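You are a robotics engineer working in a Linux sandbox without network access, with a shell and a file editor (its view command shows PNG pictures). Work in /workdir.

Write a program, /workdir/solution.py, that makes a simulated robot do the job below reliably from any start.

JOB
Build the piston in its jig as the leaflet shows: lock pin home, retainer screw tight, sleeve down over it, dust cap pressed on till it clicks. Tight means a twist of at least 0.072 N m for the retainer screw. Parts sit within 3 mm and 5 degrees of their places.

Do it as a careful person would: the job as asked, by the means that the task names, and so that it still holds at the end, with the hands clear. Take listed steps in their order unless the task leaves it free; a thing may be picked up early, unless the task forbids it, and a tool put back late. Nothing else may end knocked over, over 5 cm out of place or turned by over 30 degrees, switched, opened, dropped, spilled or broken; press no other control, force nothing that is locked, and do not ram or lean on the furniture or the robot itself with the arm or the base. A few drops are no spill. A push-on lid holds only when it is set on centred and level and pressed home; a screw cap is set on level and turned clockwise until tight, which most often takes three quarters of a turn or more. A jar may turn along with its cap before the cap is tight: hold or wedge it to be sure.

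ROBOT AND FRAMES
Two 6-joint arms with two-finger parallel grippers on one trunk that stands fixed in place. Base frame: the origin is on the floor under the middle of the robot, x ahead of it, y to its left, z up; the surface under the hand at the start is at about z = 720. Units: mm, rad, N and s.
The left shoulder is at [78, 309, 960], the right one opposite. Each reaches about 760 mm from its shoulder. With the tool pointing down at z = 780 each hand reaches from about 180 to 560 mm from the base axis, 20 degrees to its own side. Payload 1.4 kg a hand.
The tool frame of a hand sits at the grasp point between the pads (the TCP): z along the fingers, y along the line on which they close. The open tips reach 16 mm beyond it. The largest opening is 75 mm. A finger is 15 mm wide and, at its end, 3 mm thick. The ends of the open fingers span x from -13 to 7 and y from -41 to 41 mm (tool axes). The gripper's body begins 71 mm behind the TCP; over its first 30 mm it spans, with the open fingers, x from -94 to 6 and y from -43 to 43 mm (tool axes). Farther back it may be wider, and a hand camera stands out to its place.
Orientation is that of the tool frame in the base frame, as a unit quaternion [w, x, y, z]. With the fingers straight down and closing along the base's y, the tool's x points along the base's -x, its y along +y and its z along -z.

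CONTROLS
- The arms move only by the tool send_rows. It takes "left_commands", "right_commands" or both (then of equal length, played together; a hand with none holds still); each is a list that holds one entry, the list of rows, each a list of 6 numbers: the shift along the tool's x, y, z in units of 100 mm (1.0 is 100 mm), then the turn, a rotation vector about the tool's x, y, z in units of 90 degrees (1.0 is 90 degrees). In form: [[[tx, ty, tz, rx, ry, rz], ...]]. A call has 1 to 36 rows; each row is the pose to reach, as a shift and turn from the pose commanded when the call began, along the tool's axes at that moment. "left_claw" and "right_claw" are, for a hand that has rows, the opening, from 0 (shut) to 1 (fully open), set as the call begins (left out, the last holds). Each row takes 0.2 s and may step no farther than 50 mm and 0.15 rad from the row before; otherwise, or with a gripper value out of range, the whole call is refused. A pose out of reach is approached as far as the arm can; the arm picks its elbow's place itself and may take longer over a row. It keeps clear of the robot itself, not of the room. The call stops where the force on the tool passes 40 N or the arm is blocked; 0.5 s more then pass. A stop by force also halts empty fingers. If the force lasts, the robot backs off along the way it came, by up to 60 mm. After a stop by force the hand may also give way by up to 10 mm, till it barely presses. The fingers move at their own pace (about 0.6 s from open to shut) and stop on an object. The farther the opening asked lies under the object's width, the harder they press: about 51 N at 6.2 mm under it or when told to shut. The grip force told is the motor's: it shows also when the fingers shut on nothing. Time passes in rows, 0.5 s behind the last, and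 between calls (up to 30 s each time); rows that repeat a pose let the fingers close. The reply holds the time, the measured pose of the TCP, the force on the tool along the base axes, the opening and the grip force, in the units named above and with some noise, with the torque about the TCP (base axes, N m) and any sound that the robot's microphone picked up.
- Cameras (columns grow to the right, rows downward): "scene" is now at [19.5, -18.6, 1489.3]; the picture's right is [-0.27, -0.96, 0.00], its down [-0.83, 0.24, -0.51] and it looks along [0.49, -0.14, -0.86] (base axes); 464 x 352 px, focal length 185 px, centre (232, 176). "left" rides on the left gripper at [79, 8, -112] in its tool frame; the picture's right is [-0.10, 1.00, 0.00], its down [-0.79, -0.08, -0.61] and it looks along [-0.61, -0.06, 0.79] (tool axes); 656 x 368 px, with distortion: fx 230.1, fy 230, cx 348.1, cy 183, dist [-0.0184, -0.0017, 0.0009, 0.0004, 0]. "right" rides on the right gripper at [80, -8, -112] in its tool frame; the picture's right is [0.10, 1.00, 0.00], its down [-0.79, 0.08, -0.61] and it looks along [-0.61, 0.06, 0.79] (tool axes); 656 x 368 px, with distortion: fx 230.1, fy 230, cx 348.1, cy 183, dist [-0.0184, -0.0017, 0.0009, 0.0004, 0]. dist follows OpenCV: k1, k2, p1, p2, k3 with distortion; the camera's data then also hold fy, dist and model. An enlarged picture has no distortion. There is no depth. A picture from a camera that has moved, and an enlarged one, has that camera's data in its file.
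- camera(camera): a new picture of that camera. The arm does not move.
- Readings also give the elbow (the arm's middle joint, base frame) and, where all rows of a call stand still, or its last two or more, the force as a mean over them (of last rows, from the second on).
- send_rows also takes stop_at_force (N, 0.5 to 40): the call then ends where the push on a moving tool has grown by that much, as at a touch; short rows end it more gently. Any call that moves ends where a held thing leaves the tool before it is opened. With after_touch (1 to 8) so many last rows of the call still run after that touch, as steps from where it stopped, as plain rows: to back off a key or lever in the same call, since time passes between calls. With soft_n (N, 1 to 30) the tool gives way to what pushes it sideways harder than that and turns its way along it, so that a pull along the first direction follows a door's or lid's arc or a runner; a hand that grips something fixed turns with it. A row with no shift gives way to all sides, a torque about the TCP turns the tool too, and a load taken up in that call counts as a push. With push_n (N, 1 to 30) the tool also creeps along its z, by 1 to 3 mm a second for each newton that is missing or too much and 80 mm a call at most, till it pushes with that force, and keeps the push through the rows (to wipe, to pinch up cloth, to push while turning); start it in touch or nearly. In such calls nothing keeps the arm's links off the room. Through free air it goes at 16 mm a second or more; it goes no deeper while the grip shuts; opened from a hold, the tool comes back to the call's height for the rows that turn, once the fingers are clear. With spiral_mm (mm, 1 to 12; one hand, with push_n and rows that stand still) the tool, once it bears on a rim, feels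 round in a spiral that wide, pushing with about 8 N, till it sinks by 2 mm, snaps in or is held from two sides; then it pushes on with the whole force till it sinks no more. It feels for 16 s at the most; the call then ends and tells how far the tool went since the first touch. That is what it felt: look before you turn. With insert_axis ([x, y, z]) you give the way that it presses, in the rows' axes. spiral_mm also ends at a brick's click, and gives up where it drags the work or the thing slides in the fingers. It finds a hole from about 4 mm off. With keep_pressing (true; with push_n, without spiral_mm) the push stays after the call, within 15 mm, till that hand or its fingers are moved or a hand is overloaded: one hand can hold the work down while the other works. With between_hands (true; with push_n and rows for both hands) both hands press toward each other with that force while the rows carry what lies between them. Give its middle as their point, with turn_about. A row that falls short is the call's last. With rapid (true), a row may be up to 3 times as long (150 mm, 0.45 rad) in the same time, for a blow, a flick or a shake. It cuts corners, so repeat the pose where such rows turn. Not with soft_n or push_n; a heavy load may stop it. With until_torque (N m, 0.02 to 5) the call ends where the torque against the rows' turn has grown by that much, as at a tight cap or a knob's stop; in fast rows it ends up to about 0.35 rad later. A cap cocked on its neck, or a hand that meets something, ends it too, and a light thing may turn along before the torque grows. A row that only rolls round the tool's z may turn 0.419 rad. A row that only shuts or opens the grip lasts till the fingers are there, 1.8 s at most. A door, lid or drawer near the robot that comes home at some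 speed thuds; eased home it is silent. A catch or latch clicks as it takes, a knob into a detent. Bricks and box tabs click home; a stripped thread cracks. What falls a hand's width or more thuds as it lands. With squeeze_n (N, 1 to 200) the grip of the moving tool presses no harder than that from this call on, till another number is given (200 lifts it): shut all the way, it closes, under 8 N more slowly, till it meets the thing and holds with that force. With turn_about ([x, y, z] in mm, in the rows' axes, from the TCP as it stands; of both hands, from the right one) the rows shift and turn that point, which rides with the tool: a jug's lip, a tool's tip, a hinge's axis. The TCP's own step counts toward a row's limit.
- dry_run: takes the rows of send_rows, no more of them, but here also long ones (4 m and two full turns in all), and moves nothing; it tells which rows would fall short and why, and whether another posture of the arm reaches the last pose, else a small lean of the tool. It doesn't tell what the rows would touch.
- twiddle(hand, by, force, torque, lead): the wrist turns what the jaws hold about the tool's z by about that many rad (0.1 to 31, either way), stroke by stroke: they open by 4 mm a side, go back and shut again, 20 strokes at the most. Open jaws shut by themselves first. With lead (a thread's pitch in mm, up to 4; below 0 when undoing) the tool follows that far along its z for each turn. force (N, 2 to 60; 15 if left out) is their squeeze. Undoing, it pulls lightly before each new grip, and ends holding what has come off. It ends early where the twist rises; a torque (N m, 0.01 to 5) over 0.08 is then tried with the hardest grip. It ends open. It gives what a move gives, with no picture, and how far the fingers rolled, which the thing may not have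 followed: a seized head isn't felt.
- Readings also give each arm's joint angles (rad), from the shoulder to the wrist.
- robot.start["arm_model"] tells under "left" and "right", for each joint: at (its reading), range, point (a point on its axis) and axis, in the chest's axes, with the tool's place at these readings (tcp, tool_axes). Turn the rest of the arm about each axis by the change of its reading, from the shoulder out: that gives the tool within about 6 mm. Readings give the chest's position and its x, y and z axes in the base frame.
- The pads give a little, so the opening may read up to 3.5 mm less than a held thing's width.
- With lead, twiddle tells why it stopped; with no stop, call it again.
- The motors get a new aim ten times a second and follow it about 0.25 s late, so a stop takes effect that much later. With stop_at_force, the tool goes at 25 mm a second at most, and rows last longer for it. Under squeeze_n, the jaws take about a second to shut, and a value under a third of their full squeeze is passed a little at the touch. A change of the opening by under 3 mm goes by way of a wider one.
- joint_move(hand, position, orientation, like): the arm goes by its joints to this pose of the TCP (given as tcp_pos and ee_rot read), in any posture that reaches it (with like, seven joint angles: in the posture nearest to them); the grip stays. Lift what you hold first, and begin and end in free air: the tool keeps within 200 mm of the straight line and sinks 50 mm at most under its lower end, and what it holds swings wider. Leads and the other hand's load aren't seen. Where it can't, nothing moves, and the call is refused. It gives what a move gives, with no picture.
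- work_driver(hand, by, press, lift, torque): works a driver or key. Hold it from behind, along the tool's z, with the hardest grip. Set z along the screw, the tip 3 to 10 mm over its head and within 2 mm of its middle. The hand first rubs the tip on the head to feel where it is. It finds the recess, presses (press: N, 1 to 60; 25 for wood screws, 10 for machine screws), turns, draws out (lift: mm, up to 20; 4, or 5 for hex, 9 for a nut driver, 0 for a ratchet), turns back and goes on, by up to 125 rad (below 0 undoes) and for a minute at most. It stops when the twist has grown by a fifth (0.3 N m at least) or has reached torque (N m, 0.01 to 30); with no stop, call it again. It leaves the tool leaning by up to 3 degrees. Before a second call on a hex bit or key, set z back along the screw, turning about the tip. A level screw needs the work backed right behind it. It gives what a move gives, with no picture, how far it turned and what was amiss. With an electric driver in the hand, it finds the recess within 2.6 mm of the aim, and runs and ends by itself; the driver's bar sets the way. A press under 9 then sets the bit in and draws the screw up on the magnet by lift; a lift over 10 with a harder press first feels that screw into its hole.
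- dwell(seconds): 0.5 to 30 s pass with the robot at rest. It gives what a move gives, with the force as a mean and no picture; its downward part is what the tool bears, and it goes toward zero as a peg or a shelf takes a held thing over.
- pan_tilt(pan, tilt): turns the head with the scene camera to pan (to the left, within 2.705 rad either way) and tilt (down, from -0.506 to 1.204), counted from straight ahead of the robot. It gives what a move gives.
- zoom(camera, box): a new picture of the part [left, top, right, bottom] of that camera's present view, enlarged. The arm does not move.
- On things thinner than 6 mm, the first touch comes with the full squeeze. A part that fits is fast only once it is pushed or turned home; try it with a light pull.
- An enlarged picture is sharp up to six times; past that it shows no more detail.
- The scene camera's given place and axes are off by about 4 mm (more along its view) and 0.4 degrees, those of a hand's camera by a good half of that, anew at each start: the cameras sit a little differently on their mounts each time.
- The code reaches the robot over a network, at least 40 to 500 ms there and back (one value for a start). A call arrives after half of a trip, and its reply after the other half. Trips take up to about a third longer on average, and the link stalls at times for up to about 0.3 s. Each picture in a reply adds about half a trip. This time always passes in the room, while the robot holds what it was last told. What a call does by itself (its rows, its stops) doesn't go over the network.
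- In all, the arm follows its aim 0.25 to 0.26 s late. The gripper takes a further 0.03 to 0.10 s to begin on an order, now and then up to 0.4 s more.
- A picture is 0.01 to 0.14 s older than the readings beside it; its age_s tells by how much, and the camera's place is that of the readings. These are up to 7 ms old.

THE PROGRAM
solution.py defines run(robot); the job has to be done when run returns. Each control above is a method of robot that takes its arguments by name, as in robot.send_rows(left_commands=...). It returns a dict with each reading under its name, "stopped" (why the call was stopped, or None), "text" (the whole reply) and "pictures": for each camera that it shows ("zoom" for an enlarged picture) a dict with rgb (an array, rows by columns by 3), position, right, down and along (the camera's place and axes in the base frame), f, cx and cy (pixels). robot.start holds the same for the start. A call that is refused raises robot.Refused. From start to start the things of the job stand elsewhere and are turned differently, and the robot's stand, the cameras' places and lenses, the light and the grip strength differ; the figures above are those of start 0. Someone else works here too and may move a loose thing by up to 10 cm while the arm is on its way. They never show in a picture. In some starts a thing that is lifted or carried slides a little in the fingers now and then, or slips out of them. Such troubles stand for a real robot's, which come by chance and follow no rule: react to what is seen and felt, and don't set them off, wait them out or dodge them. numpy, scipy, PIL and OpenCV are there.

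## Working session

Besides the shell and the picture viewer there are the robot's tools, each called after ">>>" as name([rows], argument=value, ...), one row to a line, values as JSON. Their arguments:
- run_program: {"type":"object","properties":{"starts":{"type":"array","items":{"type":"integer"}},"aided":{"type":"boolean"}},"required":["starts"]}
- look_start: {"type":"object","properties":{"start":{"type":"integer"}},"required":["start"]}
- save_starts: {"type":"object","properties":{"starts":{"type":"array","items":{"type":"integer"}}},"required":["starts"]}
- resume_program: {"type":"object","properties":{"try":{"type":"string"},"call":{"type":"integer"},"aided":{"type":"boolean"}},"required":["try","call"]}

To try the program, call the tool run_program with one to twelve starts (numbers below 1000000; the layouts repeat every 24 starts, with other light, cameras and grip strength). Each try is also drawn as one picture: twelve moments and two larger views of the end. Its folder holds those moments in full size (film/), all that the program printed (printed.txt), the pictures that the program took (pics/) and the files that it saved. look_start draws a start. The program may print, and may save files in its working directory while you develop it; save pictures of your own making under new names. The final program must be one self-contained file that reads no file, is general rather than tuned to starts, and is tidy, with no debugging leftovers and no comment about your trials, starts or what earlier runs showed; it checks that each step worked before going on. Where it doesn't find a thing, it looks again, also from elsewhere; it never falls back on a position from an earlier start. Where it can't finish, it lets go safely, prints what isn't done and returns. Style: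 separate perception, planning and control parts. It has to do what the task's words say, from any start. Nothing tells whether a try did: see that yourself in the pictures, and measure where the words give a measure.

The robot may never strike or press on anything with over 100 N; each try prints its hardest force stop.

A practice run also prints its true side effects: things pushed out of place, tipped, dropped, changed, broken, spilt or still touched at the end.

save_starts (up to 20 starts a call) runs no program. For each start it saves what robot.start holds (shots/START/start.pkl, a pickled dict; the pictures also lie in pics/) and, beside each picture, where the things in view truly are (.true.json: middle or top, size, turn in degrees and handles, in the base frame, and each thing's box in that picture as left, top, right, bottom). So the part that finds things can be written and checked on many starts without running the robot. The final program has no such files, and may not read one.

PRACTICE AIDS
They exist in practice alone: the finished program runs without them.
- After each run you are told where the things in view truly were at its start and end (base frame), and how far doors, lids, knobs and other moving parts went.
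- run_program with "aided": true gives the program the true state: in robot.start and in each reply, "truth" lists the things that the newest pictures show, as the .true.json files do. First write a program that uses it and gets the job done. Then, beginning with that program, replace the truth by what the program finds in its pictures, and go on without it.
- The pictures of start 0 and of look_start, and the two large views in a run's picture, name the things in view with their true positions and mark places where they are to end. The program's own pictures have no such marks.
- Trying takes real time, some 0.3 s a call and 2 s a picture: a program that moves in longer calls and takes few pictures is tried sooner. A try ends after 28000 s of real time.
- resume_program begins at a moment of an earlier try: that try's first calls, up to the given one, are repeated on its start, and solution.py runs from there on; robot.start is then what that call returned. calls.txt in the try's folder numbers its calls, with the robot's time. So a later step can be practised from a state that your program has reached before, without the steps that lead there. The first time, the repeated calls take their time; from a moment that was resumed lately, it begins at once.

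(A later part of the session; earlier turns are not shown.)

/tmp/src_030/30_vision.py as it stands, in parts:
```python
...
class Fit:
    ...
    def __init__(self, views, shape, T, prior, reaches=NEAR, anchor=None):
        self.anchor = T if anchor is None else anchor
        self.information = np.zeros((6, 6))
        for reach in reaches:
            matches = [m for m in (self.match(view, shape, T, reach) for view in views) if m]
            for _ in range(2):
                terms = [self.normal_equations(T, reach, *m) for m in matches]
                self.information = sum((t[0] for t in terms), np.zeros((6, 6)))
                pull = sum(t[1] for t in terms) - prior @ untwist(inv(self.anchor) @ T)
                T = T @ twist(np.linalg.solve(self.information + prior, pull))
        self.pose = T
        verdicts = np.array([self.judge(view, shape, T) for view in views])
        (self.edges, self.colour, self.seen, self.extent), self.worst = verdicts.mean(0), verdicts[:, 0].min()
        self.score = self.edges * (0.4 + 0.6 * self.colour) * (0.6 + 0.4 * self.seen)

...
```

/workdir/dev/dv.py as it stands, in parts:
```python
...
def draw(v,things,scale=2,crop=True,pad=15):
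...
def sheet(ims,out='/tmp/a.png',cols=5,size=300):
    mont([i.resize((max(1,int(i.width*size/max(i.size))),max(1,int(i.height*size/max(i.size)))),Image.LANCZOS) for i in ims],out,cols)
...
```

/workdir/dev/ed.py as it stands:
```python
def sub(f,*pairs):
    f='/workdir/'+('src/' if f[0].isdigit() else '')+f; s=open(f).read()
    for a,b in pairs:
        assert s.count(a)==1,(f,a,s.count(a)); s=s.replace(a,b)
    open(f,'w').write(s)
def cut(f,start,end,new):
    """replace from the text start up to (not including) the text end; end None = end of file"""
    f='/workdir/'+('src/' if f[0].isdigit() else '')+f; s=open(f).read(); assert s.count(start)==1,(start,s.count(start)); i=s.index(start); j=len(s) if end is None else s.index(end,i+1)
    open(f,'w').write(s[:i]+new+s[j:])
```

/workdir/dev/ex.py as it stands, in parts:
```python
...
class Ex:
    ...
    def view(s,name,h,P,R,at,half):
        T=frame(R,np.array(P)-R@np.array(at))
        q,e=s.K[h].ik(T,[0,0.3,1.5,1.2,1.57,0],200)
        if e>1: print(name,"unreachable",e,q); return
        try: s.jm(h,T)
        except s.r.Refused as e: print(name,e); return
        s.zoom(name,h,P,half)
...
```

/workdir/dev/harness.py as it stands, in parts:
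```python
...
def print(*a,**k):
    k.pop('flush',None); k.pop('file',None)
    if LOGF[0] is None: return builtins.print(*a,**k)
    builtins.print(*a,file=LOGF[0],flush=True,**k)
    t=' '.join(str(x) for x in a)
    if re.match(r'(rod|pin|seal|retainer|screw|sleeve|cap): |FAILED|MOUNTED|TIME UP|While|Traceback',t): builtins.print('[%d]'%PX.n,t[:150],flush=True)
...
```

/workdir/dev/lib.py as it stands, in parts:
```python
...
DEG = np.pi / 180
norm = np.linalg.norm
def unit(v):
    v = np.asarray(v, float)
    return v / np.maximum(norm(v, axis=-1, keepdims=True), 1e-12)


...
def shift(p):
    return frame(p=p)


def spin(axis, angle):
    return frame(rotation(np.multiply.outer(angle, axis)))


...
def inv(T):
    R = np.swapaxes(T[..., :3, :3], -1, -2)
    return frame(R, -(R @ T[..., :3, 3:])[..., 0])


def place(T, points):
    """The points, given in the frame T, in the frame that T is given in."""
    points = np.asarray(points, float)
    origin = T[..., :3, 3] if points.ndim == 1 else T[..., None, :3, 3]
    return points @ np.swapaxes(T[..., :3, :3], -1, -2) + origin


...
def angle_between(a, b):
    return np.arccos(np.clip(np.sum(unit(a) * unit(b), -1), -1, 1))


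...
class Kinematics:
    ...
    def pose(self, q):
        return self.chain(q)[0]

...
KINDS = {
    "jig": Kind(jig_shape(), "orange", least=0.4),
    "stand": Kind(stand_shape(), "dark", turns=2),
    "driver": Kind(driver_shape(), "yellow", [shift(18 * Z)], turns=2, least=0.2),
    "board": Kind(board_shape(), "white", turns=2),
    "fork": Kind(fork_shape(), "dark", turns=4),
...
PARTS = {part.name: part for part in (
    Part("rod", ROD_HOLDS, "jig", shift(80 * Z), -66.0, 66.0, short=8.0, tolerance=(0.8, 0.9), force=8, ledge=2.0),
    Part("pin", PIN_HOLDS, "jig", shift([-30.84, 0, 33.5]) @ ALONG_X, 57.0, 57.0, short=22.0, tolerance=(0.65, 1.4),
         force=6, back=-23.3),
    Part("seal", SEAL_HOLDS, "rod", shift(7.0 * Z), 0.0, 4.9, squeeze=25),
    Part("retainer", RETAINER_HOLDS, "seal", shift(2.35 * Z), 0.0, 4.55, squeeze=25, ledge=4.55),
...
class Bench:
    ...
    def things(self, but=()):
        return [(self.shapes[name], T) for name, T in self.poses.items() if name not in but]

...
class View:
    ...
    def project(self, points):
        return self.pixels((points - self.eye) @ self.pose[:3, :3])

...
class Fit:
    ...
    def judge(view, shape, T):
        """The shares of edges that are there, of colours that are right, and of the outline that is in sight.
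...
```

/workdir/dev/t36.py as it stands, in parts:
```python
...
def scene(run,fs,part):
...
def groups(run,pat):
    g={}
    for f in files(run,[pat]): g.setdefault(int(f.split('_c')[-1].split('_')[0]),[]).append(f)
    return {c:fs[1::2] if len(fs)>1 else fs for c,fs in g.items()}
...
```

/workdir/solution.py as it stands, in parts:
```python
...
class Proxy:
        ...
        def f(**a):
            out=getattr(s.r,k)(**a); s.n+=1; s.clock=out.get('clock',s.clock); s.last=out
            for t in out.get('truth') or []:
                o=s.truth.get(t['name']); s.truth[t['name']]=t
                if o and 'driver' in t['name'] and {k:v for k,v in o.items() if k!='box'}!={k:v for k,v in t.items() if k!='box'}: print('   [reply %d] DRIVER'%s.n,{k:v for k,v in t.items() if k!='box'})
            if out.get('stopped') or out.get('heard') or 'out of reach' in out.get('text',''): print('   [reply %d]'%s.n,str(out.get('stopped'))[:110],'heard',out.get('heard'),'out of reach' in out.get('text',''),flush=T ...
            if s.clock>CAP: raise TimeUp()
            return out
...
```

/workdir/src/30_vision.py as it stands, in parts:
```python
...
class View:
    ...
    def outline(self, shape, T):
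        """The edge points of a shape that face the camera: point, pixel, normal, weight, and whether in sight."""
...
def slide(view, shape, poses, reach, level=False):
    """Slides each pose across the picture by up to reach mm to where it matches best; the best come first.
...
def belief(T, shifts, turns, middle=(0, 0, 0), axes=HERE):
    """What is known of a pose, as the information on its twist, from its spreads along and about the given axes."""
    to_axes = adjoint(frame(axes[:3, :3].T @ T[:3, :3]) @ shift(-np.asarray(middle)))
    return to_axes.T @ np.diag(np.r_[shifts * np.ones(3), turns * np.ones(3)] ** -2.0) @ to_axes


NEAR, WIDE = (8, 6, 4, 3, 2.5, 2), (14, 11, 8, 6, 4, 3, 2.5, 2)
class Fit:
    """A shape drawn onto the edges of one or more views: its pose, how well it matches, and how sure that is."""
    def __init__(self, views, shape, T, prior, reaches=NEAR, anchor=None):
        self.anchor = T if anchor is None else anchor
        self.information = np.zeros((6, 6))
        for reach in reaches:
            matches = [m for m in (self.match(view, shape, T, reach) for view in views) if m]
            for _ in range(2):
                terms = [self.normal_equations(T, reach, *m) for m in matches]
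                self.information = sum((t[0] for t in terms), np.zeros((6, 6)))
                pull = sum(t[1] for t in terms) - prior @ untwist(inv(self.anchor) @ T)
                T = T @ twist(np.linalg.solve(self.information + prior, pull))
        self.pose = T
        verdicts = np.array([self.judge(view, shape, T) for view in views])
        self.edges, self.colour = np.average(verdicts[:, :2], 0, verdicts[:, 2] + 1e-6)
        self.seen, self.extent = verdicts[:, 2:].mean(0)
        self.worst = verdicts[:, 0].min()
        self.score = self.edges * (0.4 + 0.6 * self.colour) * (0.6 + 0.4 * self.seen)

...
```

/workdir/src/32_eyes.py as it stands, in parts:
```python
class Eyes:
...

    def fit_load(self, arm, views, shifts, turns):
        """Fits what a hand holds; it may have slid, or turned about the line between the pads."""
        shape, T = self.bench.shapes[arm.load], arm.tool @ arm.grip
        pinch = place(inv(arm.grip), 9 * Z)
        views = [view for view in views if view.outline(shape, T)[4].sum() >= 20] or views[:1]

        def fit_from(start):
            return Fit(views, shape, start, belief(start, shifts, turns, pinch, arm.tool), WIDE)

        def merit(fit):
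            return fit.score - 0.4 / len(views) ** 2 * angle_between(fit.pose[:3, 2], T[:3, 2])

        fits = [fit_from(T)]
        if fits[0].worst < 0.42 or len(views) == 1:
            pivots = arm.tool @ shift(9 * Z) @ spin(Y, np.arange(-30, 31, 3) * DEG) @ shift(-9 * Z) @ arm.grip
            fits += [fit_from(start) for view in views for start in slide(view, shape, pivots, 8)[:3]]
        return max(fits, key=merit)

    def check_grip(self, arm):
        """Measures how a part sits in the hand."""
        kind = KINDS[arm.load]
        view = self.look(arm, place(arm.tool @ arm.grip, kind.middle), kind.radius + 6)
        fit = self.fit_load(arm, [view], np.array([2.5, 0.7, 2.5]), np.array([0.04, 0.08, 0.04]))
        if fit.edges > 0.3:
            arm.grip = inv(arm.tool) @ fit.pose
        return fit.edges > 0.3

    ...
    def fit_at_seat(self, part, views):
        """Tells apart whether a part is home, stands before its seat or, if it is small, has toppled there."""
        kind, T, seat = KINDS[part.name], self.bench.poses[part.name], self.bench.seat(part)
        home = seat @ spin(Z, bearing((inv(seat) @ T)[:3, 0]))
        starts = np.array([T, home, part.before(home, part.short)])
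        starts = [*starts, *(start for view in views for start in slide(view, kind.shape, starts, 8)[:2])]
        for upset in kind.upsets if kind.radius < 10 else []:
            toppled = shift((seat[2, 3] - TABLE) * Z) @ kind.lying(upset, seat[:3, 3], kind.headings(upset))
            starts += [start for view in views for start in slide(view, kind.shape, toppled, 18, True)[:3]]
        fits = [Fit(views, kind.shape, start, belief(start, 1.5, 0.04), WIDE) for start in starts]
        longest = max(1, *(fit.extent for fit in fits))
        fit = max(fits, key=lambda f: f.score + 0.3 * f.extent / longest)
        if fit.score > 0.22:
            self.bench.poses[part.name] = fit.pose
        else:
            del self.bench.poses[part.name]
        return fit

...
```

```bash
cd /workdir/dev; python3 - <<'EOF'
from ed import *
cut('32_eyes.py','    def fit_load(self','    def check_grip','''    def fit_load(self, arm, views, shifts, turns):
        """Fits what a hand holds; it may have slid, or turned about the line between the pads."""
        shape, T = self.bench.shapes[arm.load], arm.tool @ arm.grip
        pinch = place(inv(arm.grip), 9 * Z)
        views = [view for view in views if view.outline(shape, T)[4].sum() >= 20] or views[:1]

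        def fit_from(start):
            return Fit(views, shape, start, belief(start, shifts, turns, pinch, arm.tool), WIDE)

        fits = [fit_from(T)]
        if fits[0].worst < 0.55 or len(views) == 1:
            pivots = arm.tool @ shift(9 * Z) @ spin(Y, np.arange(-36, 37, 3) * DEG) @ shift(-9 * Z) @ arm.grip
            fits += [fit_from(start) for view in views for start in slide(view, shape, pivots, 8)[:3]]
            fits += [fit_from(start) for start in pivots[::4] if len(views) > 1]
        turned = np.array([angle_between(fit.pose[:3, 2], T[:3, 2]) for fit in fits])
        return fits[np.argmax(merits(fits) - 0.5 / len(views) ** 2 * turned)]

'''.replace("fits += [fit_from(start) for start in pivots[::4] if len(views) > 1]","fits += [fit_from(start) for start in pivots[::4] if len(views) > 1]"))
sub('32_eyes.py',("""        longest = max(1, *(fit.extent for fit in fits))
        fit = max(fits, key=lambda f: f.score + 0.3 * f.extent / longest)
        if fit.score > 0.22:""","""        fit = fits[merits(fits).argmax()]
        if fit.score > 0.22:"""))
open('/workdir/src/30_vision.py','a').write('''

def merits(fits):
    """For rival fits of one thing: a pose that hides most of its edges must not win by that."""
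    scores, extents = np.array([(fit.score, fit.extent) for fit in fits]).T
    return scores + 0.3 * extents / max(extents.max(), 1)
''')
EOF
cd ..; python3 build.py lib; cd dev; time python3 t36.py 26,27,29,30,31,32,35 screw me
```

```text
26 298 stack [0.2 0.2] 0.73 prior [ 2.8 -0.7 24. ] [-0.  0.] old [ 1.3  0.2 24.5] [ 3. -2.] NEW [ 2.6 -0.5 24.3] [-1.  0.] sc 0.54 ext 23
26 304 stack [0.1 0.1] 0.65 prior [ 3.3 -0.1 16.3] [-1.  0.] old [ 2.8 -0.1 16.3] [1. 0.] NEW [ 4.  -0.7 16.5] [-3.  2.] sc 0.53 ext 21
26 315 stack [-0.  -0.1] 0.66 prior [ 1.  -0.4 14.5] [ 1. -0.] old [ 1.  -0.4 14.3] [ 2. -0.] NEW [ 3.  -1.3 14.3] [-4.  2.] sc 0.56 ext 23
26 321 stack [-0.4  0.1] 0.73 prior [-1.2  0.8  6.2] [ 3. -1.] old [-10.2   5.7   8.9] [ 25. -15.] NEW [-1.2  0.9  6.3] [ 2. -1.] sc 0.65 ext 35
26 329 stack [-0.7 -0. ] 0.63 prior [ 3.6  0.  24.1] [-0.  0.] old [ 9.6 -2.9 26.9] [-16.   9.] NEW [ 8.5 -2.3 26.5] [-13.   8.] sc 0.55 ext 20
26 349 stack [-0.1 -0.1] 0.45 prior [-1.1  1.   6.4] [ 1. -2.] old [-10.5   5.1  10. ] [ 26. -15.] NEW [-1.2  1.1  6.4] [ 1. -1.] sc 0.65 ext 35
26 357 stack [ 0.6 -0.1] 0.73 prior [ 0.6  0.5 22.9] [-0.  0.] old [ 6.7 -3.3 24.4] [-18.  10.] NEW [ 4.  -0.5 23.6] [-10.   6.] sc 0.48 ext 14
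26 377 stack [0.1 0.7] 0.66 prior [ 0.5 -2.2  6.8] [-0.  0.] old [-2.9  1.   7.5] [ 8. -5.] NEW [-1.2  0.1  6.9] [ 7. -5.] sc 0.61 ext 23
27 307 stack [-0.   0.2] 0.72 prior [-1.6 -0.2 24.2] [-0. -0.] old [-1.7 -0.2 24.2] [-0. -1.] NEW [-2.  1. 25.] [ 0. -2.] sc 0.52 ext 20
29 327 stack [-0.5 -0.3] 0.67 prior [-0.4  0.2  4.6] [0. 0.] old [-3.2  5.2  3.6] [  7. -12.] NEW [-0.6  0.2  4.6] [ 1. -0.] sc 0.62 ext 33
29 334 stack [-0.6 -0.2] 0.62 prior [ 2.1 -3.  24.7] [-0.  1.] old [ 3.  -7.  28.4] [-7. 16.] NEW [ 4.  -6.1 27.1] [-4.  6.] sc 0.52 ext 21
29 342 stack [ 0.1 -0.1] 0.75 prior [ 1.3 -1.2 17.4] [-0.  1.] old [ 1.  -0.7 17.3] [ 1. -0.] NEW [ 0.1  1.2 17.9] [ 6. -9.] sc 0.46 ext 17
29 363 stack [-0.1 -0.1] 0.67 prior [-1.1  0.6  6.2] [ 0. -0.] old [-1.3  1.3  6.9] [ 0. -2.] NEW [-0.9  0.6  6.3] [ 0. -1.] sc 0.57 ext 28
30 343 stack [-0.3 -1.6] 0.60 prior [0.9 1.  4.8] [ 1. -0.] old [ 8.  -9.7  8.6] [-15.  18.] NEW [0.9 1.  4.8] [ 0. -0.] sc 0.60 ext 29
30 351 stack [-1.6 -1. ] 0.67 prior [-0.1  0.  18.1] [ 0. -0.] old [-3.7  7.2 14.5] [ 10. -11.] NEW [-3.7  7.2 14.5] [ 10. -11.] sc 0.49 ext 18
30 356 stack [-1.8 -1.1] 0.63 prior [ 3.6 -2.6 16.3] [-1.  0.] old [ 3.1 -2.  16.6] [ 0. -1.] NEW [ 3.1 -2.  16.6] [ 0. -1.] sc 0.48 ext 19
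30 362 stack [-2.1 -0.6] 0.65 prior [ 1.4 -3.8 16.2] [-0.  1.] old [ 1.4 -3.8 16.4] [-1.  1.] NEW [ 1.4 -3.8 16.4] [-1.  1.] sc 0.49 ext 20
30 369 stack [-1.7 -1. ] 0.63 prior [ 2.  -2.1  3.3] [-0. -0.] old [0.5 1.7 1.1] [ 2. -3.] NEW [ 1.9 -2.   3.3] [ 0. -1.] sc 0.42 ext 14
31 509 stack [-0.2 -0.1] 0.50 prior [ 2.4 -3.1 24. ] [-0.  0.] old [ 2.  -2.7 24.1] [1. 0.] NEW [ 1.8 -2.6 23.5] [ 4. -1.] sc 0.58 ext 24
31 529 stack [-0.3  0. ] 0.51 prior [-0.7  0.6  5.4] [ 1. -0.] old [-4.7  4.1  5.4] [ 15. -10.] NEW [-0.9  0.7  5.3] [ 1. -1.] sc 0.60 ext 32
31 536 stack [-0.7 -0.5] 0.59 prior [-2.2 -0.8 21.3] [ 1. -0.] old [ 2.  -4.3 22.8] [-15.   9.] NEW [ 2.  -4.3 22.8] [-15.   9.] sc 0.56 ext 23
31 555 stack [ 0.5 -0.4] 0.76 prior [0.3 0.1 5.3] [-0.  0.] old [ 9.2 -4.9  9.1] [-25.  15.] NEW [0.1 0.2 5.3] [ 0. -0.] sc 0.61 ext 33
31 593 stack [-1.3  1.9] 0.58 prior [ 0.8 -0.1 23.3] [-1.  0.] old [ 0.5 -0.  22.7] [-1. -4.] NEW [ 0.5 -0.  22.7] [-1. -4.] sc 0.46 ext 16
31 607 stack [-0.3  1.4] 0.67 prior [-0.9  0.  14.3] [-1. -1.] old [-0.7  0.1 14.3] [-2. -1.] NEW [-0.7  0.1 14.3] [-2. -1.] sc 0.49 ext 18
31 626 stack [-0.9  0.9] 0.75 prior [-3.8 -3.3  6.4] [0. 0.] old [-4.  -3.4  6.1] [1. 1.] NEW [-4.  -3.4  6.1] [1. 1.] sc 0.46 ext 15
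32 396 stack [-1.2 -0.2] 0.66 prior [-0.1  0.1  5.5] [ 2. -2.] old [0.5 0.2 4.9] [ 0. -0.] NEW [-0.3  0.3  5.5] [ 3. -3.] sc 0.55 ext 27
35 362 stack [0.3 0.7] 0.66 prior [1.1 1.1 7.5] [-0. -0.] old [-10.   -3.4  10.4] [28. 10.] NEW [0.9 1.  7.7] [ 0. -0.] sc 0.64 ext 35
35 370 stack [-0.2  0.2] 0.73 prior [ 2.5  2.1 27.1] [-1. -0.] old [ 2.4  1.8 27.6] [ 0. -0.] NEW [13.1  6.4 31.4] [-31. -11.] sc 0.55 ext 21
35 377 stack [-0.1  0.1] 0.79 prior [ 0.9 -2.1 15.8] [1. 1.] old [ 9.3  1.5 18.8] [-25.  -9.] NEW [11.9  2.6 19.5] [-31. -11.] sc 0.55 ext 19
35 383 stack [-0.1  0.1] 0.80 prior [ 1.2  2.5 15.8] [-1.  0.] old [ 1.   2.3 15.7] [-0.  1.] NEW [ 3.3  3.4 15. ] [-5. -1.] sc 0.56 ext 21
35 389 stack [-0.  -0.1] 0.77 prior [ 0.3 -0.1 14.6] [-0.  1.] old [ 0.2 -0.1 14.7] [-0.  1.] NEW [ 2.7  1.  14.1] [-6. -1.] sc 0.57 ext 21
35 397 stack [0.9 0.6] 0.61 prior [-2.9 -0.4  8.2] [0. 0.] old [-10.2  -3.6  10.3] [20.  8.] NEW [-2.8 -0.4  8.2] [-0.  0.] sc 0.62 ext 33
35 404 stack [1.1 0.1] 0.73 prior [ 0.9  3.2 27.9] [-0. -0.] old [ 0.4  3.  27.9] [ 1. -1.] NEW [ 7.   5.9 29.3] [-20.  -8.] sc 0.50 ext 18
35 410 stack [0.3 0.5] 0.78 prior [ 0.  -1.  14.9] [-0. -0.] old [ 7.1  2.2 17. ] [-24.  -9.] NEW [ 7.1  2.2 17. ] [-24.  -9.] sc 0.51 ext 18
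35 458 stack [ 0. -0.] 0.75 prior [-0.8 -0.1  7.8] [ 0. -0.] old [-10.2  -4.   10.2] [28. 10.] NEW [-2.2 -0.7  7.8] [5. 2.] sc 0.64 ext 34
35 466 stack [ 0.3 -0.3] 0.70 prior [ 5.   2.4 29.9] [-1. -0.] old [13.4  6.1 33.4] [-28. -11.] NEW [13.4  6.1 33.4] [-28. -11.] sc 0.52 ext 20
35 484 stack [ 0. -0.] 0.77 prior [-0.8 -0.3  7.1] [0. 0.] old [-14.   -6.9  12.7] [28. 11.] NEW [-1.2 -0.4  7. ] [2. 1.] sc 0.59 ext 32
35 492 stack [-0.8 -1. ] 0.72 prior [ 5.9  2.6 29.7] [-1. -0.] old [20.6  6.3 32.9] [-28.  -8.] NEW [15.7  8.1 33.9] [-30. -12.] sc 0.43 ext 16
35 500 stack [-1.  -0.7] 0.77 prior [ 1.2 -0.4 15.3] [-0.  0.] old [ 1.5 -0.1 15. ] [-0. -1.] NEW [ 0.8  1.8 15.4] [-3.  0.] sc 0.52 ext 18
35 505 stack [-0.8 -0.9] 0.79 prior [ 2.7  1.2 16.2] [-0. -1.] old [ 2.8  1.2 15.9] [-0. -1.] NEW [ 1.4  4.2 16.5] [-0. -3.] sc 0.56 ext 21
35 512 stack [-0.8 -0.7] 0.79 prior [ 1.8  0.9 11.2] [-0. -1.] old [ 1.6  0.9 11. ] [ 1. -1.] NEW [ 2.4  4.1 11.1] [-5. -3.] sc 0.49 ext 17
35 521 stack [ 0.2 -0.9] 0.69 prior [ 1.9 -2.5  6. ] [-0.  1.] old [-4.3 -2.9 10.3] [26. 12.] NEW [-4.3 -2.9 10.3] [26. 12.] sc 0.49 ext 17
real	4m15.000s
user	4m14.589s
sys	0m0.670s
```

```bash
cd /workdir/dev; cat > t37.py <<'EOF'
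from t36 import *
ims=[]
part=PARTS['screw']
for run,c in [('26',315),('29',342),('30',356),('35',505),('35',521),('26',357)]:
    fs=groups('030_start'+run,'*_me_screw_*')[c]
    e,b,views,extra,old=scene(run,fs,part)
    T=b.poses.pop(part.name); tool=min((H for _,H in extra[-2:]),key=lambda H:norm(H[:3,3]-T[:3,3]))
    arm=types.SimpleNamespace(load=part.name,tool=tool,grip=inv(tool)@T)
    e.screens=lambda:b.things()+extra+[(KINDS[part.name].shape,T)]
    fit=e.fit_load(arm,views,1.5,0.04)
    for v in views:
        u=v.project(place(fit.pose,[0,0,-4])); k=3
        for th in ([(KINDS['screw'].shape,old[-1][1])],[(KINDS['screw'].shape,fit.pose)]):
            ims.append(draw(v,th,k,False).crop(tuple(int(x*k) for x in (u[0]-75,u[1]-75,u[0]+75,u[1]+75))))
    print(run,c,[np.round(Fit.judge(v,KINDS['screw'].shape,P),2) for P in (old[-1][1],fit.pose) for v in views])
sheet(ims,cols=4,size=320)
EOF
python3 t37.py
```

```text
26 315 [array([ 0.7 ,  0.98,  0.87, 37.33]), array([0.49, 0.95, 0.22, 3.1 ]), array([ 0.75,  0.98,  0.86, 42.58]), array([0.5 , 0.96, 0.24, 3.5 ])]
29 342 [array([ 0.54,  0.98,  0.88, 23.44]), array([0.59, 0.94, 0.34, 7.21]), array([ 0.62,  0.98,  0.88, 31.73]), array([0.42, 0.84, 0.31, 2.81])]
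30 356 [array([ 0.69,  0.98,  0.88, 34.65]), array([0.33, 0.98, 0.62, 2.38]), array([ 0.69,  0.98,  0.88, 34.65]), array([0.33, 0.98, 0.62, 2.38])]
35 505 [array([ 0.47,  0.98,  0.65, 11.98]), array([0.61, 0.94, 0.18, 4.04]), array([ 0.74,  0.98,  0.86, 39.81]), array([0.49, 0.94, 0.19, 2.98])]
35 521 [array([ 0.54,  0.99,  0.82, 16.99]), array([0.4 , 0.9 , 0.08, 0.92]), array([ 0.54,  0.99,  0.83, 16.59]), array([0.39, 0.9 , 0.08, 0.88])]
26 357 [array([ 0.53,  0.99,  0.8 , 18.1 ]), array([0.68, 0.94, 0.18, 5.09]), array([ 0.64,  0.99,  0.89, 25.63]), array([0.45, 0.88, 0.19, 2.06])]
```

View /tmp/a.png

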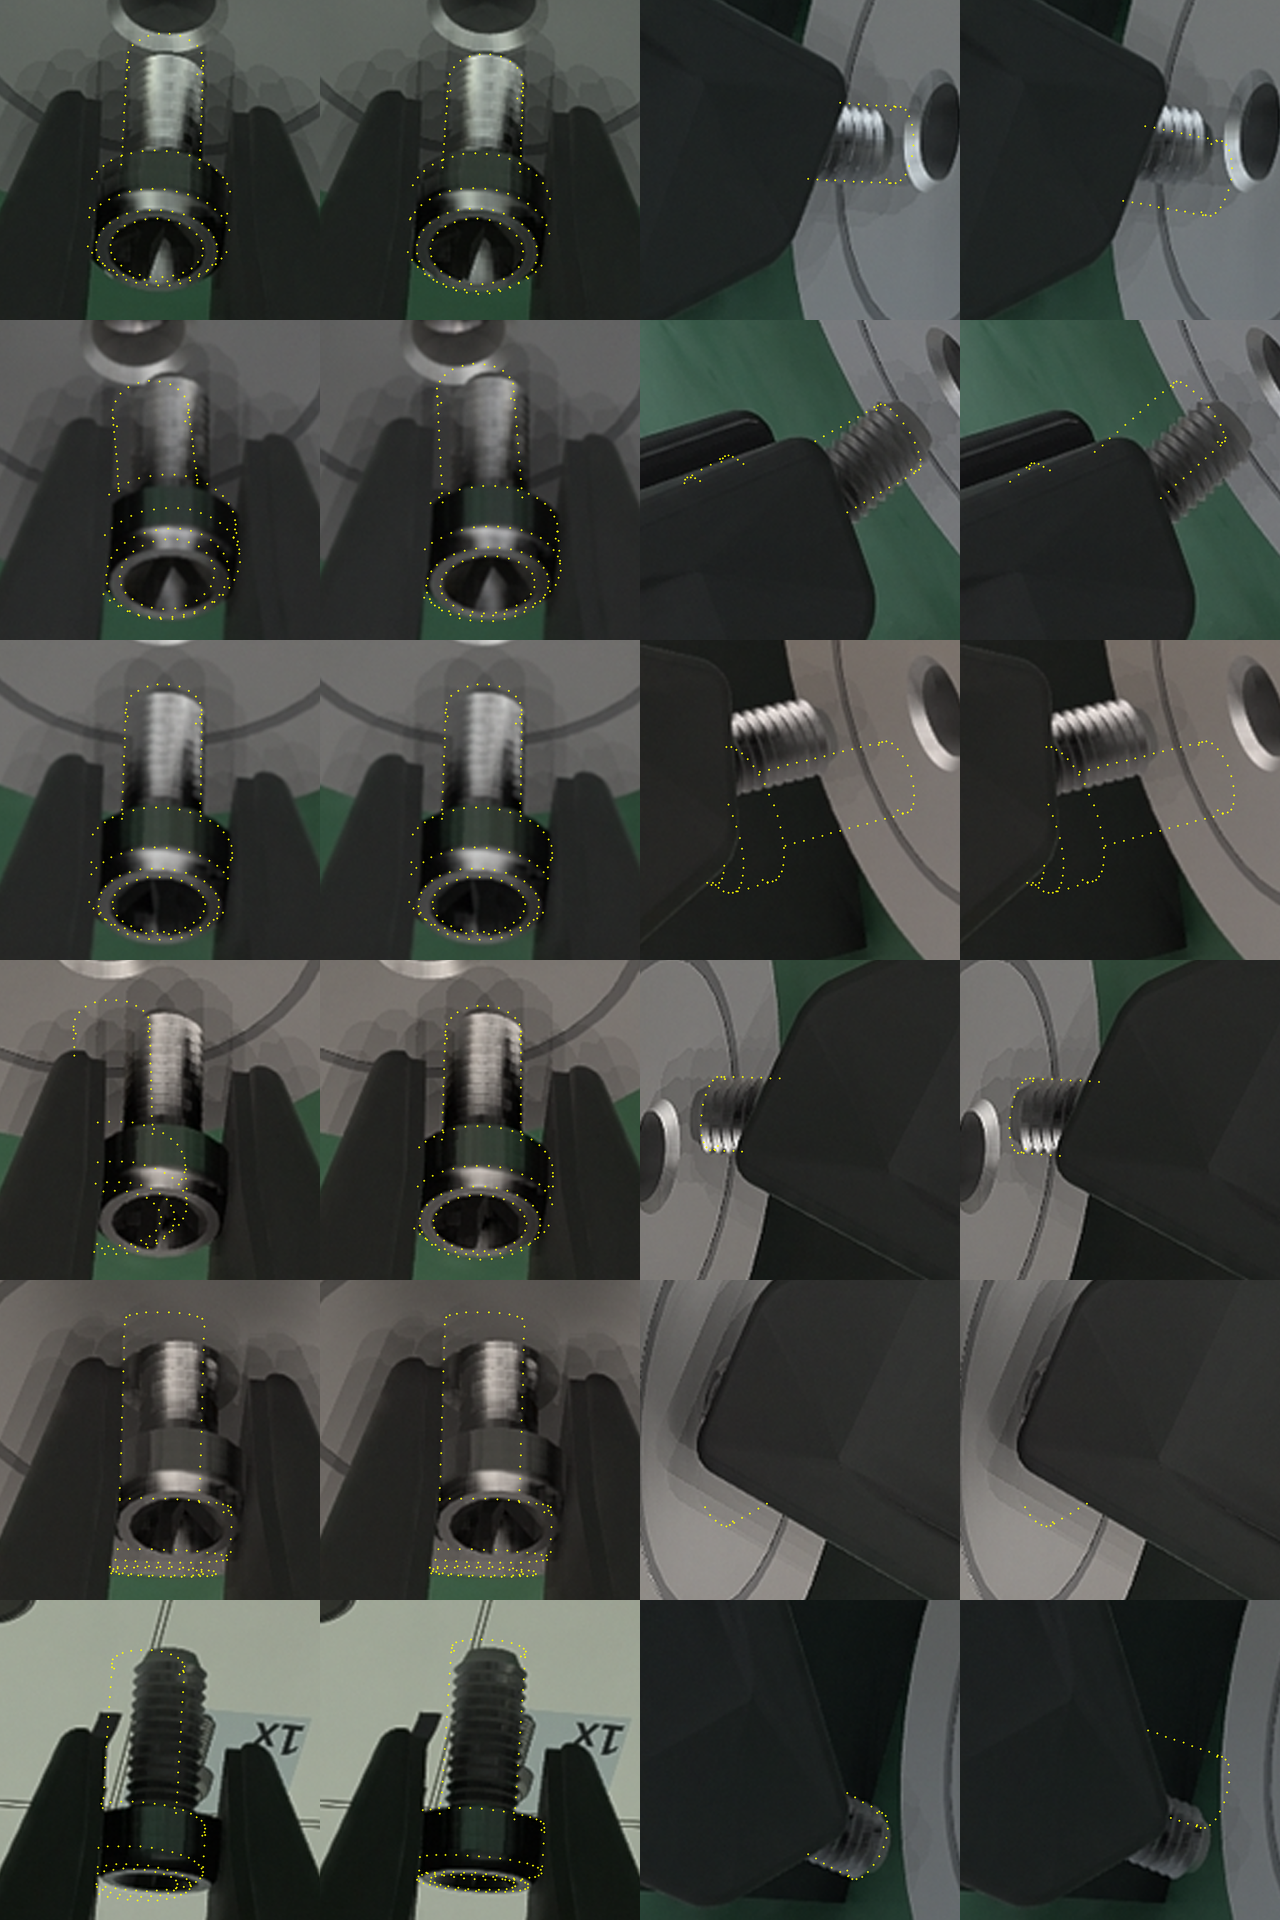

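```bash
cd /workdir/dev; python3 - <<'EOF'
from ed import *
sub('30_vision.py',
("""        self.edges, self.colour = np.average(verdicts[:, :2], 0, verdicts[:, 2] + 1e-6)
        self.seen, self.extent = verdicts[:, 2:].mean(0)
        self.worst = verdicts[:, 0].min()
""","""        (self.edges, self.colour, self.seen, self.extent), self.worst = verdicts.mean(0), verdicts[:, 0].min()
"""))
cut('32_eyes.py','    def fit_load(self','    def check_grip','''    def fit_load(self, arm, views, shifts, turns):
        """Fits what a hand holds; it may have slid, or turned about the line between the pads."""
        shape, T = self.bench.shapes[arm.load], arm.tool @ arm.grip
        pinch = place(inv(arm.grip), 9 * Z)
        views = [view for view in views if view.outline(shape, T)[4].sum() >= 20] or views[:1]

        def best(views, starts):
            fits = [Fit(views, shape, start, belief(start, shifts, turns, pinch, arm.tool), WIDE) for start in starts]
            turned = np.array([angle_between(fit.pose[:3, 2], T[:3, 2]) for fit in fits])
            return fits[np.argmax(merits(fits) - 0.4 / len(views) ** 2 * turned)]

        fit = best(views, [T])
        if fit.worst < 0.45 or len(views) == 1:
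            pivots = arm.tool @ shift(9 * Z) @ spin(Y, np.arange(-36, 37, 3) * DEG) @ shift(-9 * Z) @ arm.grip
            fit = best(views[:1], [T, *slide(views[0], shape, pivots, 8)[:4]])
            if len(views) > 1:
                depths = np.outer(np.linspace(-7.5, 7.5, 11), unit(fit.pose[:3, 3] - views[0].eye))
                fit = best(views, [T, *(shift(depths) @ fit.pose), *slide(views[1], shape, pivots, 8)[:2]])
        return fit

''')
sub('30_vision.py',("return scores + 0.3 * extents","return scores + 0.2 * extents"))
EOF
cd ..; python3 build.py lib; cd dev; (time python3 t36.py 26,29,30 screw me > /tmp/o1.txt) 2>&1 | grep real & python3 t36.py 27,31,32,35 screw me > /tmp/o2.txt; wait; cat /tmp/o1.txt /tmp/o2.txt; python3 t37.py > /dev/null
```

```text
real	1m28.173s
26 298 stack [0.2 0.2] 0.73 prior [ 2.8 -0.7 24. ] [-0.  0.] old [ 1.3  0.2 24.5] [ 3. -2.] NEW [ 1.5  0.1 25.2] [ 0. -0.] sc 0.52 ext 24
26 321 stack [-0.4  0.1] 0.74 prior [-1.2  0.8  6.2] [ 3. -1.] old [-10.2   5.7   8.9] [ 25. -15.] NEW [-1.2  0.9  6.3] [ 2. -1.] sc 0.65 ext 35
26 329 stack [-0.7 -0. ] 0.62 prior [ 3.6  0.  24.1] [-0.  0.] old [ 9.6 -2.9 26.9] [-16.   9.] NEW [ 8.6 -2.4 26.5] [-13.   8.] sc 0.50 ext 20
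26 349 stack [-0.1 -0.1] 0.45 prior [-1.1  1.   6.4] [ 1. -2.] old [-10.5   5.1  10. ] [ 26. -15.] NEW [-1.2  1.1  6.4] [ 1. -1.] sc 0.65 ext 35
26 357 stack [ 0.6 -0.1] 0.72 prior [ 0.6  0.5 22.9] [-0.  0.] old [ 6.7 -3.3 24.4] [-18.  10.] NEW [ 7.3 -2.1 23.7] [-10.   5.] sc 0.47 ext 16
26 377 stack [0.1 0.7] 0.65 prior [ 0.5 -2.2  6.8] [-0.  0.] old [-2.9  1.   7.5] [ 8. -5.] NEW [-1.2  0.1  6.9] [ 7. -5.] sc 0.61 ext 23
29 306 stack [0.2 0.1] 0.72 prior [ 4.  -0.3 30.2] [-0.  1.] old [ 3.2  0.8 31. ] [ 2. -1.] NEW [ 4.7 -1.3 28.8] [0. 1.] sc 0.47 ext 25
29 327 stack [-0.5 -0.3] 0.67 prior [-0.4  0.2  4.6] [0. 0.] old [-3.2  5.2  3.6] [  7. -12.] NEW [-0.6  0.2  4.6] [ 1. -0.] sc 0.62 ext 33
29 334 stack [-0.6 -0.2] 0.62 prior [ 2.1 -3.  24.7] [-0.  1.] old [ 3.  -7.  28.4] [-7. 16.] NEW [ 5.1 -7.7 25.8] [-4.  6.] sc 0.43 ext 22
29 363 stack [-0.1 -0.1] 0.67 prior [-1.1  0.6  6.2] [ 0. -0.] old [-1.3  1.3  6.9] [ 0. -2.] NEW [-1.3  1.5  6.2] [ 2. -4.] sc 0.60 ext 32
30 343 stack [-0.3 -1.6] 0.61 prior [0.9 1.  4.8] [ 1. -0.] old [ 8.  -9.7  8.6] [-15.  18.] NEW [0.9 1.  4.8] [ 0. -0.] sc 0.60 ext 29
30 351 stack [-1.6 -1. ] 0.65 prior [-0.1  0.  18.1] [ 0. -0.] old [-3.7  7.2 14.5] [ 10. -11.] NEW [-5.2  8.6 17.6] [ 10. -11.] sc 0.50 ext 21
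30 356 stack [-1.8 -1.1] 0.63 prior [ 3.6 -2.6 16.3] [-1.  0.] old [ 3.1 -2.  16.6] [ 0. -1.] NEW [ 0.5  0.6 19.8] [-0.  0.] sc 0.53 ext 24
30 362 stack [-2.1 -0.6] 0.65 prior [ 1.4 -3.8 16.2] [-0.  1.] old [ 1.4 -3.8 16.4] [-1.  1.] NEW [-0.3 -2.1 18.1] [-0.  1.] sc 0.53 ext 23
30 369 stack [-1.7 -1. ] 0.64 prior [ 2.  -2.1  3.3] [-0. -0.] old [0.5 1.7 1.1] [ 2. -3.] NEW [-0.6  0.6  5.8] [ 0. -2.] sc 0.52 ext 17
31 529 stack [-0.3  0. ] 0.51 prior [-0.7  0.6  5.4] [ 1. -0.] old [-4.7  4.1  5.4] [ 15. -10.] NEW [-0.9  0.7  5.3] [ 1. -1.] sc 0.60 ext 32
31 536 stack [-0.7 -0.5] 0.59 prior [-2.2 -0.8 21.3] [ 1. -0.] old [ 2.  -4.3 22.8] [-15.   9.] NEW [ 2.  -4.3 22.5] [-13.   8.] sc 0.51 ext 22
31 555 stack [ 0.5 -0.4] 0.76 prior [0.3 0.1 5.3] [-0.  0.] old [ 9.2 -4.9  9.1] [-25.  15.] NEW [0.1 0.2 5.3] [ 0. -0.] sc 0.61 ext 33
31 593 stack [-1.3  1.9] 0.57 prior [ 0.8 -0.1 23.3] [-1.  0.] old [ 0.5 -0.  22.7] [-1. -4.] NEW [ 0.2  0.7 18.7] [-2. -4.] sc 0.49 ext 16
31 601 stack [-0.3  2.2] 0.56 prior [-1.3  0.4 13.3] [-1. -1.] old [-1.   1.3 12.9] [-1. -1.] NEW [-1.1  1.3 11.5] [-1. -1.] sc 0.48 ext 19
31 607 stack [-0.3  1.4] 0.67 prior [-0.9  0.  14.3] [-1. -1.] old [-0.7  0.1 14.3] [-2. -1.] NEW [-0.7  0.1 14.3] [-2. -1.] sc 0.47 ext 18
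31 615 stack [0.2 0.4] 0.60 prior [-0.2  0.1 18.6] [-1. -1.] old [ 0.2  0.2 18.6] [-3. -1.] NEW [-1.  -0.2 11.2] [-0.  0.] sc 0.48 ext 16
31 626 stack [-0.9  0.9] 0.76 prior [-3.8 -3.3  6.4] [0. 0.] old [-4.  -3.4  6.1] [1. 1.] NEW [-4.  -3.4  6.1] [1. 1.] sc 0.44 ext 15
32 396 stack [-1.2 -0.2] 0.66 prior [-0.1  0.1  5.5] [ 2. -2.] old [0.5 0.2 4.9] [ 0. -0.] NEW [-0.3  0.3  5.5] [ 3. -3.] sc 0.55 ext 27
35 332 stack [ 0.5 -0.5] 0.81 prior [-3.9  0.8 25.7] [1. 1.] old [-4.   0.8 25.8] [0. 1.] NEW [-5.2  0.2 26.6] [1. 1.] sc 0.55 ext 23
35 341 stack [-0.   0.2] 0.82 prior [ 1.9 -0.8 16.7] [-1.  0.] old [ 1.5 -0.9 16.9] [-1.  0.] NEW [ 0.4 -1.5 17.4] [1. 1.] sc 0.55 ext 22
35 362 stack [0.3 0.7] 0.65 prior [1.1 1.1 7.5] [-0. -0.] old [-10.   -3.4  10.4] [28. 10.] NEW [0.9 1.  7.7] [ 0. -0.] sc 0.64 ext 35
35 377 stack [-0.1  0.1] 0.79 prior [ 0.9 -2.1 15.8] [1. 1.] old [ 9.3  1.5 18.8] [-25.  -9.] NEW [12.1  2.6 19.1] [-29.  -9.] sc 0.51 ext 21
35 397 stack [0.9 0.6] 0.62 prior [-2.9 -0.4  8.2] [0. 0.] old [-10.2  -3.6  10.3] [20.  8.] NEW [-2.8 -0.4  8.2] [-0.  0.] sc 0.62 ext 33
35 410 stack [0.3 0.5] 0.78 prior [ 0.  -1.  14.9] [-0. -0.] old [ 7.1  2.2 17. ] [-24.  -9.] NEW [10.6  3.7 16.5] [-26.  -9.] sc 0.52 ext 21
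35 458 stack [ 0. -0.] 0.75 prior [-0.8 -0.1  7.8] [ 0. -0.] old [-10.2  -4.   10.2] [28. 10.] NEW [-1.8 -0.5  7.7] [4. 1.] sc 0.65 ext 35
35 466 stack [ 0.3 -0.3] 0.66 prior [ 5.   2.4 29.9] [-1. -0.] old [13.4  6.1 33.4] [-28. -11.] NEW [14.2  6.5 33.1] [-28. -11.] sc 0.46 ext 21
35 484 stack [ 0. -0.] 0.77 prior [-0.8 -0.3  7.1] [0. 0.] old [-14.   -6.9  12.7] [28. 11.] NEW [-1.9 -0.7  7.1] [4. 1.] sc 0.62 ext 33
35 492 stack [-0.8 -1. ] 0.69 prior [ 5.9  2.6 29.7] [-1. -0.] old [20.6  6.3 32.9] [-28.  -8.] NEW [-2.  -0.8 31.3] [-0.  0.] sc 0.40 ext 11
35 500 stack [-1.  -0.7] 0.77 prior [ 1.2 -0.4 15.3] [-0.  0.] old [ 1.5 -0.1 15. ] [-0. -1.] NEW [ 1.5 -0.1 15. ] [-0. -1.] sc 0.44 ext 9
35 505 stack [-0.8 -0.9] 0.79 prior [ 2.7  1.2 16.2] [-0. -1.] old [ 2.8  1.2 15.9] [-0. -1.] NEW [ 2.8  1.2 15.9] [-0. -1.] sc 0.40 ext 8
35 521 stack [ 0.2 -0.9] 0.69 prior [ 1.9 -2.5  6. ] [-0.  1.] old [-4.3 -2.9 10.3] [26. 12.] NEW [-4.8 -3.2 10.7] [28. 12.] sc 0.51 ext 17
```

```bash
cd /workdir/dev; python3 - <<'EOF'
from ed import *
cut('32_eyes.py','        def best(views, starts)','    def check_grip','''        def best(some, starts):
            fits = [Fit(some, shape, start, belief(start, shifts, turns, pinch, arm.tool), WIDE) for start in starts]
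            poses = np.array([fit.pose for fit in fits])
            change = 0.4 / len(views) ** 2 * angle_between(poses[:, :3, 2], T[:3, 2])
            return fits[np.argmax(merits(fits) - change - 0.008 * norm(place(poses, pinch) - place(T, pinch), axis=1))]

        pivots = arm.tool @ shift(9 * Z) @ spin(Y, np.arange(-36, 37, 3) * DEG) @ shift(-9 * Z) @ arm.grip
        fit = best(views[:1], [T, *slide(views[0], shape, pivots, 8)[:3]])
        depths = np.outer(np.linspace(-6, 6, 7), unit(fit.pose[:3, 3] - views[0].eye))
        return best(views, [T, *(shift(depths) @ fit.pose)]) if len(views) > 1 else fit

''')
EOF
cd ..; python3 build.py lib; cd dev; (time python3 t36.py 26,29,30 screw me > /tmp/o1.txt) 2>&1 | grep real & python3 t36.py 27,31,32,35 screw me > /tmp/o2.txt; wait; cat /tmp/o1.txt /tmp/o2.txt | grep -v -E "^(26 (321|349)|29 327|30 343|31 (529|555)|35 (362|397|458|484))" | cut -c1-7,28-
```

```text
real	1m24.851s
26 298  prior [ 2.8 -0.7 24. ] [-0.  0.] old [ 1.3  0.2 24.5] [ 3. -2.] NEW [ 1.5  0.1 25.8] [-2.  1.] sc 0.53 ext 22
26 304  prior [ 3.3 -0.1 16.3] [-1.  0.] old [ 2.8 -0.1 16.3] [1. 0.] NEW [ 4.7 -1.  16.1] [-4.  3.] sc 0.47 ext 22
26 315 66 prior [ 1.  -0.4 14.5] [ 1. -0.] old [ 1.  -0.4 14.3] [ 2. -0.] NEW [ 3.  -1.3 14.2] [-4.  2.] sc 0.50 ext 23
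26 329 62 prior [ 3.6  0.  24.1] [-0.  0.] old [ 9.6 -2.9 26.9] [-16.   9.] NEW [ 9.7 -2.9 26.8] [-16.   9.] sc 0.50 ext 20
26 357 72 prior [ 0.6  0.5 22.9] [-0.  0.] old [ 6.7 -3.3 24.4] [-18.  10.] NEW [ 7.3 -2.1 23.7] [-10.   5.] sc 0.48 ext 16
26 377  prior [ 0.5 -2.2  6.8] [-0.  0.] old [-2.9  1.   7.5] [ 8. -5.] NEW [-1.2  0.1  6.9] [ 7. -5.] sc 0.61 ext 23
29 306  prior [ 4.  -0.3 30.2] [-0.  1.] old [ 3.2  0.8 31. ] [ 2. -1.] NEW [ 4.7 -1.3 28.7] [0. 1.] sc 0.47 ext 24
29 334 62 prior [ 2.1 -3.  24.7] [-0.  1.] old [ 3.  -7.  28.4] [-7. 16.] NEW [ 4.1 -6.2 27.1] [-5.  7.] sc 0.44 ext 21
29 342 75 prior [ 1.3 -1.2 17.4] [-0.  1.] old [ 1.  -0.7 17.3] [ 1. -0.] NEW [ 1.2  0.4 15.8] [  6. -11.] sc 0.50 ext 20
29 351 69 prior [ 1.3 -0.1 17.1] [ 1. -1.] old [ 1.6 -0.5 16.8] [ 2. -0.] NEW [ 1.5  1.2 16.3] [  5. -10.] sc 0.49 ext 20
29 356  prior [ 0.4 -2.5 17.3] [-0.  1.] old [ 0.2 -2.3 17.6] [1. 1.] NEW [-0.2 -1.8 16.1] [ 6. -8.] sc 0.51 ext 20
29 363 67 prior [-1.1  0.6  6.2] [ 0. -0.] old [-1.3  1.3  6.9] [ 0. -2.] NEW [-0.9  0.6  6.3] [ 0. -1.] sc 0.57 ext 28
30 351 65 prior [-0.1  0.  18.1] [ 0. -0.] old [-3.7  7.2 14.5] [ 10. -11.] NEW [-6.1  9.5 18.9] [ 10. -12.] sc 0.48 ext 20
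30 356 63 prior [ 3.6 -2.6 16.3] [-1.  0.] old [ 3.1 -2.  16.6] [ 0. -1.] NEW [ 0.5  0.6 19.8] [-0.  0.] sc 0.53 ext 24
30 362 65 prior [ 1.4 -3.8 16.2] [-0.  1.] old [ 1.4 -3.8 16.4] [-1.  1.] NEW [-0.3 -2.1 18.1] [-0.  1.] sc 0.52 ext 23
30 369 64 prior [ 2.  -2.1  3.3] [-0. -0.] old [0.5 1.7 1.1] [ 2. -3.] NEW [-0.6  0.6  5.8] [ 1. -2.] sc 0.50 ext 16
27 307 72 prior [-1.6 -0.2 24.2] [-0. -0.] old [-1.7 -0.2 24.2] [-0. -1.] NEW [-2.2  0.9 25.2] [ 0. -1.] sc 0.49 ext 20
31 509 52 prior [ 2.4 -3.1 24. ] [-0.  0.] old [ 2.  -2.7 24.1] [1. 0.] NEW [ 1.8 -2.6 23.6] [ 3. -1.] sc 0.53 ext 25
31 536 59 prior [-2.2 -0.8 21.3] [ 1. -0.] old [ 2.  -4.3 22.8] [-15.   9.] NEW [ 2.  -4.3 22.5] [-13.   8.] sc 0.51 ext 22
31 593 57 prior [ 0.8 -0.1 23.3] [-1.  0.] old [ 0.5 -0.  22.7] [-1. -4.] NEW [-0.3  0.7 18.9] [ 0. -4.] sc 0.51 ext 17
31 601 56 prior [-1.3  0.4 13.3] [-1. -1.] old [-1.   1.3 12.9] [-1. -1.] NEW [-1.   1.3 12.9] [-1. -1.] sc 0.45 ext 18
31 607 67 prior [-0.9  0.  14.3] [-1. -1.] old [-0.7  0.1 14.3] [-2. -1.] NEW [-0.7  0.1 14.3] [-2. -1.] sc 0.47 ext 18
31 615  prior [-0.2  0.1 18.6] [-1. -1.] old [ 0.2  0.2 18.6] [-3. -1.] NEW [-0.7  0.2 12.9] [-1. -1.] sc 0.46 ext 15
31 626 76 prior [-3.8 -3.3  6.4] [0. 0.] old [-4.  -3.4  6.1] [1. 1.] NEW [-4.3 -3.5  4.4] [2. 1.] sc 0.46 ext 16
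32 396 66 prior [-0.1  0.1  5.5] [ 2. -2.] old [0.5 0.2 4.9] [ 0. -0.] NEW [-0.3  0.3  5.5] [ 3. -3.] sc 0.55 ext 27
35 332 81 prior [-3.9  0.8 25.7] [1. 1.] old [-4.   0.8 25.8] [0. 1.] NEW [-5.3  0.2 26.6] [1. 1.] sc 0.54 ext 23
35 341 82 prior [ 1.9 -0.8 16.7] [-1.  0.] old [ 1.5 -0.9 16.9] [-1.  0.] NEW [ 0.3 -1.5 17.4] [1. 1.] sc 0.56 ext 22
35 355 rior [ 1.3  0.1 15.8] [-1.  1.] old [ 1.4  0.2 15.4] [0. 1.] NEW [ 3.1  1.1 14. ] [0. 1.] sc 0.53 ext 22
35 370 71 prior [ 2.5  2.1 27.1] [-1. -0.] old [ 2.4  1.8 27.6] [ 0. -0.] NEW [13.2  6.4 31.4] [-31. -11.] sc 0.48 ext 20
35 377 79 prior [ 0.9 -2.1 15.8] [1. 1.] old [ 9.3  1.5 18.8] [-25.  -9.] NEW [12.2  2.6 19. ] [-28.  -9.] sc 0.49 ext 21
35 383 80 prior [ 1.2  2.5 15.8] [-1.  0.] old [ 1.   2.3 15.7] [-0.  1.] NEW [ 2.8  3.1 14.6] [-2.  1.] sc 0.52 ext 21
35 404  prior [ 0.9  3.2 27.9] [-0. -0.] old [ 0.4  3.  27.9] [ 1. -1.] NEW [ 7.7  6.2 29.1] [-20.  -8.] sc 0.43 ext 19
35 410  prior [ 0.  -1.  14.9] [-0. -0.] old [ 7.1  2.2 17. ] [-24.  -9.] NEW [10.6  3.7 16.5] [-25.  -9.] sc 0.52 ext 21
35 418 73 prior [ 0.4  1.7 13.9] [-0.  0.] old [ 0.5  1.6 13.7] [-0.  1.] NEW [ 2.3  2.5 12. ] [1. 1.] sc 0.52 ext 22
35 432 73 prior [ 0.3  0.3 13.4] [1. 1.] old [ 0.1  0.2 13.3] [2. 2.] NEW [ 3.1  1.6 10.9] [2. 1.] sc 0.51 ext 20
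35 438 67 prior [ 2.5  0.2 25.8] [-1.  0.] old [ 5.4  1.6 24.7] [-4. -2.] NEW [ 5.3  1.6 23.8] [-1. -0.] sc 0.46 ext 21
35 466 66 prior [ 5.   2.4 29.9] [-1. -0.] old [13.4  6.1 33.4] [-28. -11.] NEW [15.2  6.9 33.1] [-28. -11.] sc 0.43 ext 21
35 492 69 prior [ 5.9  2.6 29.7] [-1. -0.] old [20.6  6.3 32.9] [-28.  -8.] NEW [19.6  9.7 33.1] [-29. -12.] sc 0.49 ext 19
35 500 77 prior [ 1.2 -0.4 15.3] [-0.  0.] old [ 1.5 -0.1 15. ] [-0. -1.] NEW [ 0.8  1.8 15.2] [-2.  1.] sc 0.50 ext 18
35 505 79 prior [ 2.7  1.2 16.2] [-0. -1.] old [ 2.8  1.2 15.9] [-0. -1.] NEW [ 0.8  3.9 16.5] [ 2. -2.] sc 0.51 ext 22
35 512 79 prior [ 1.8  0.9 11.2] [-0. -1.] old [ 1.6  0.9 11. ] [ 1. -1.] NEW [ 0.7  3.2 12.3] [-3. -2.] sc 0.52 ext 17
35 521 69 prior [ 1.9 -2.5  6. ] [-0.  1.] old [-4.3 -2.9 10.3] [26. 12.] NEW [ 2.  -2.8  6.1] [-1.  2.] sc 0.35 ext 10
```

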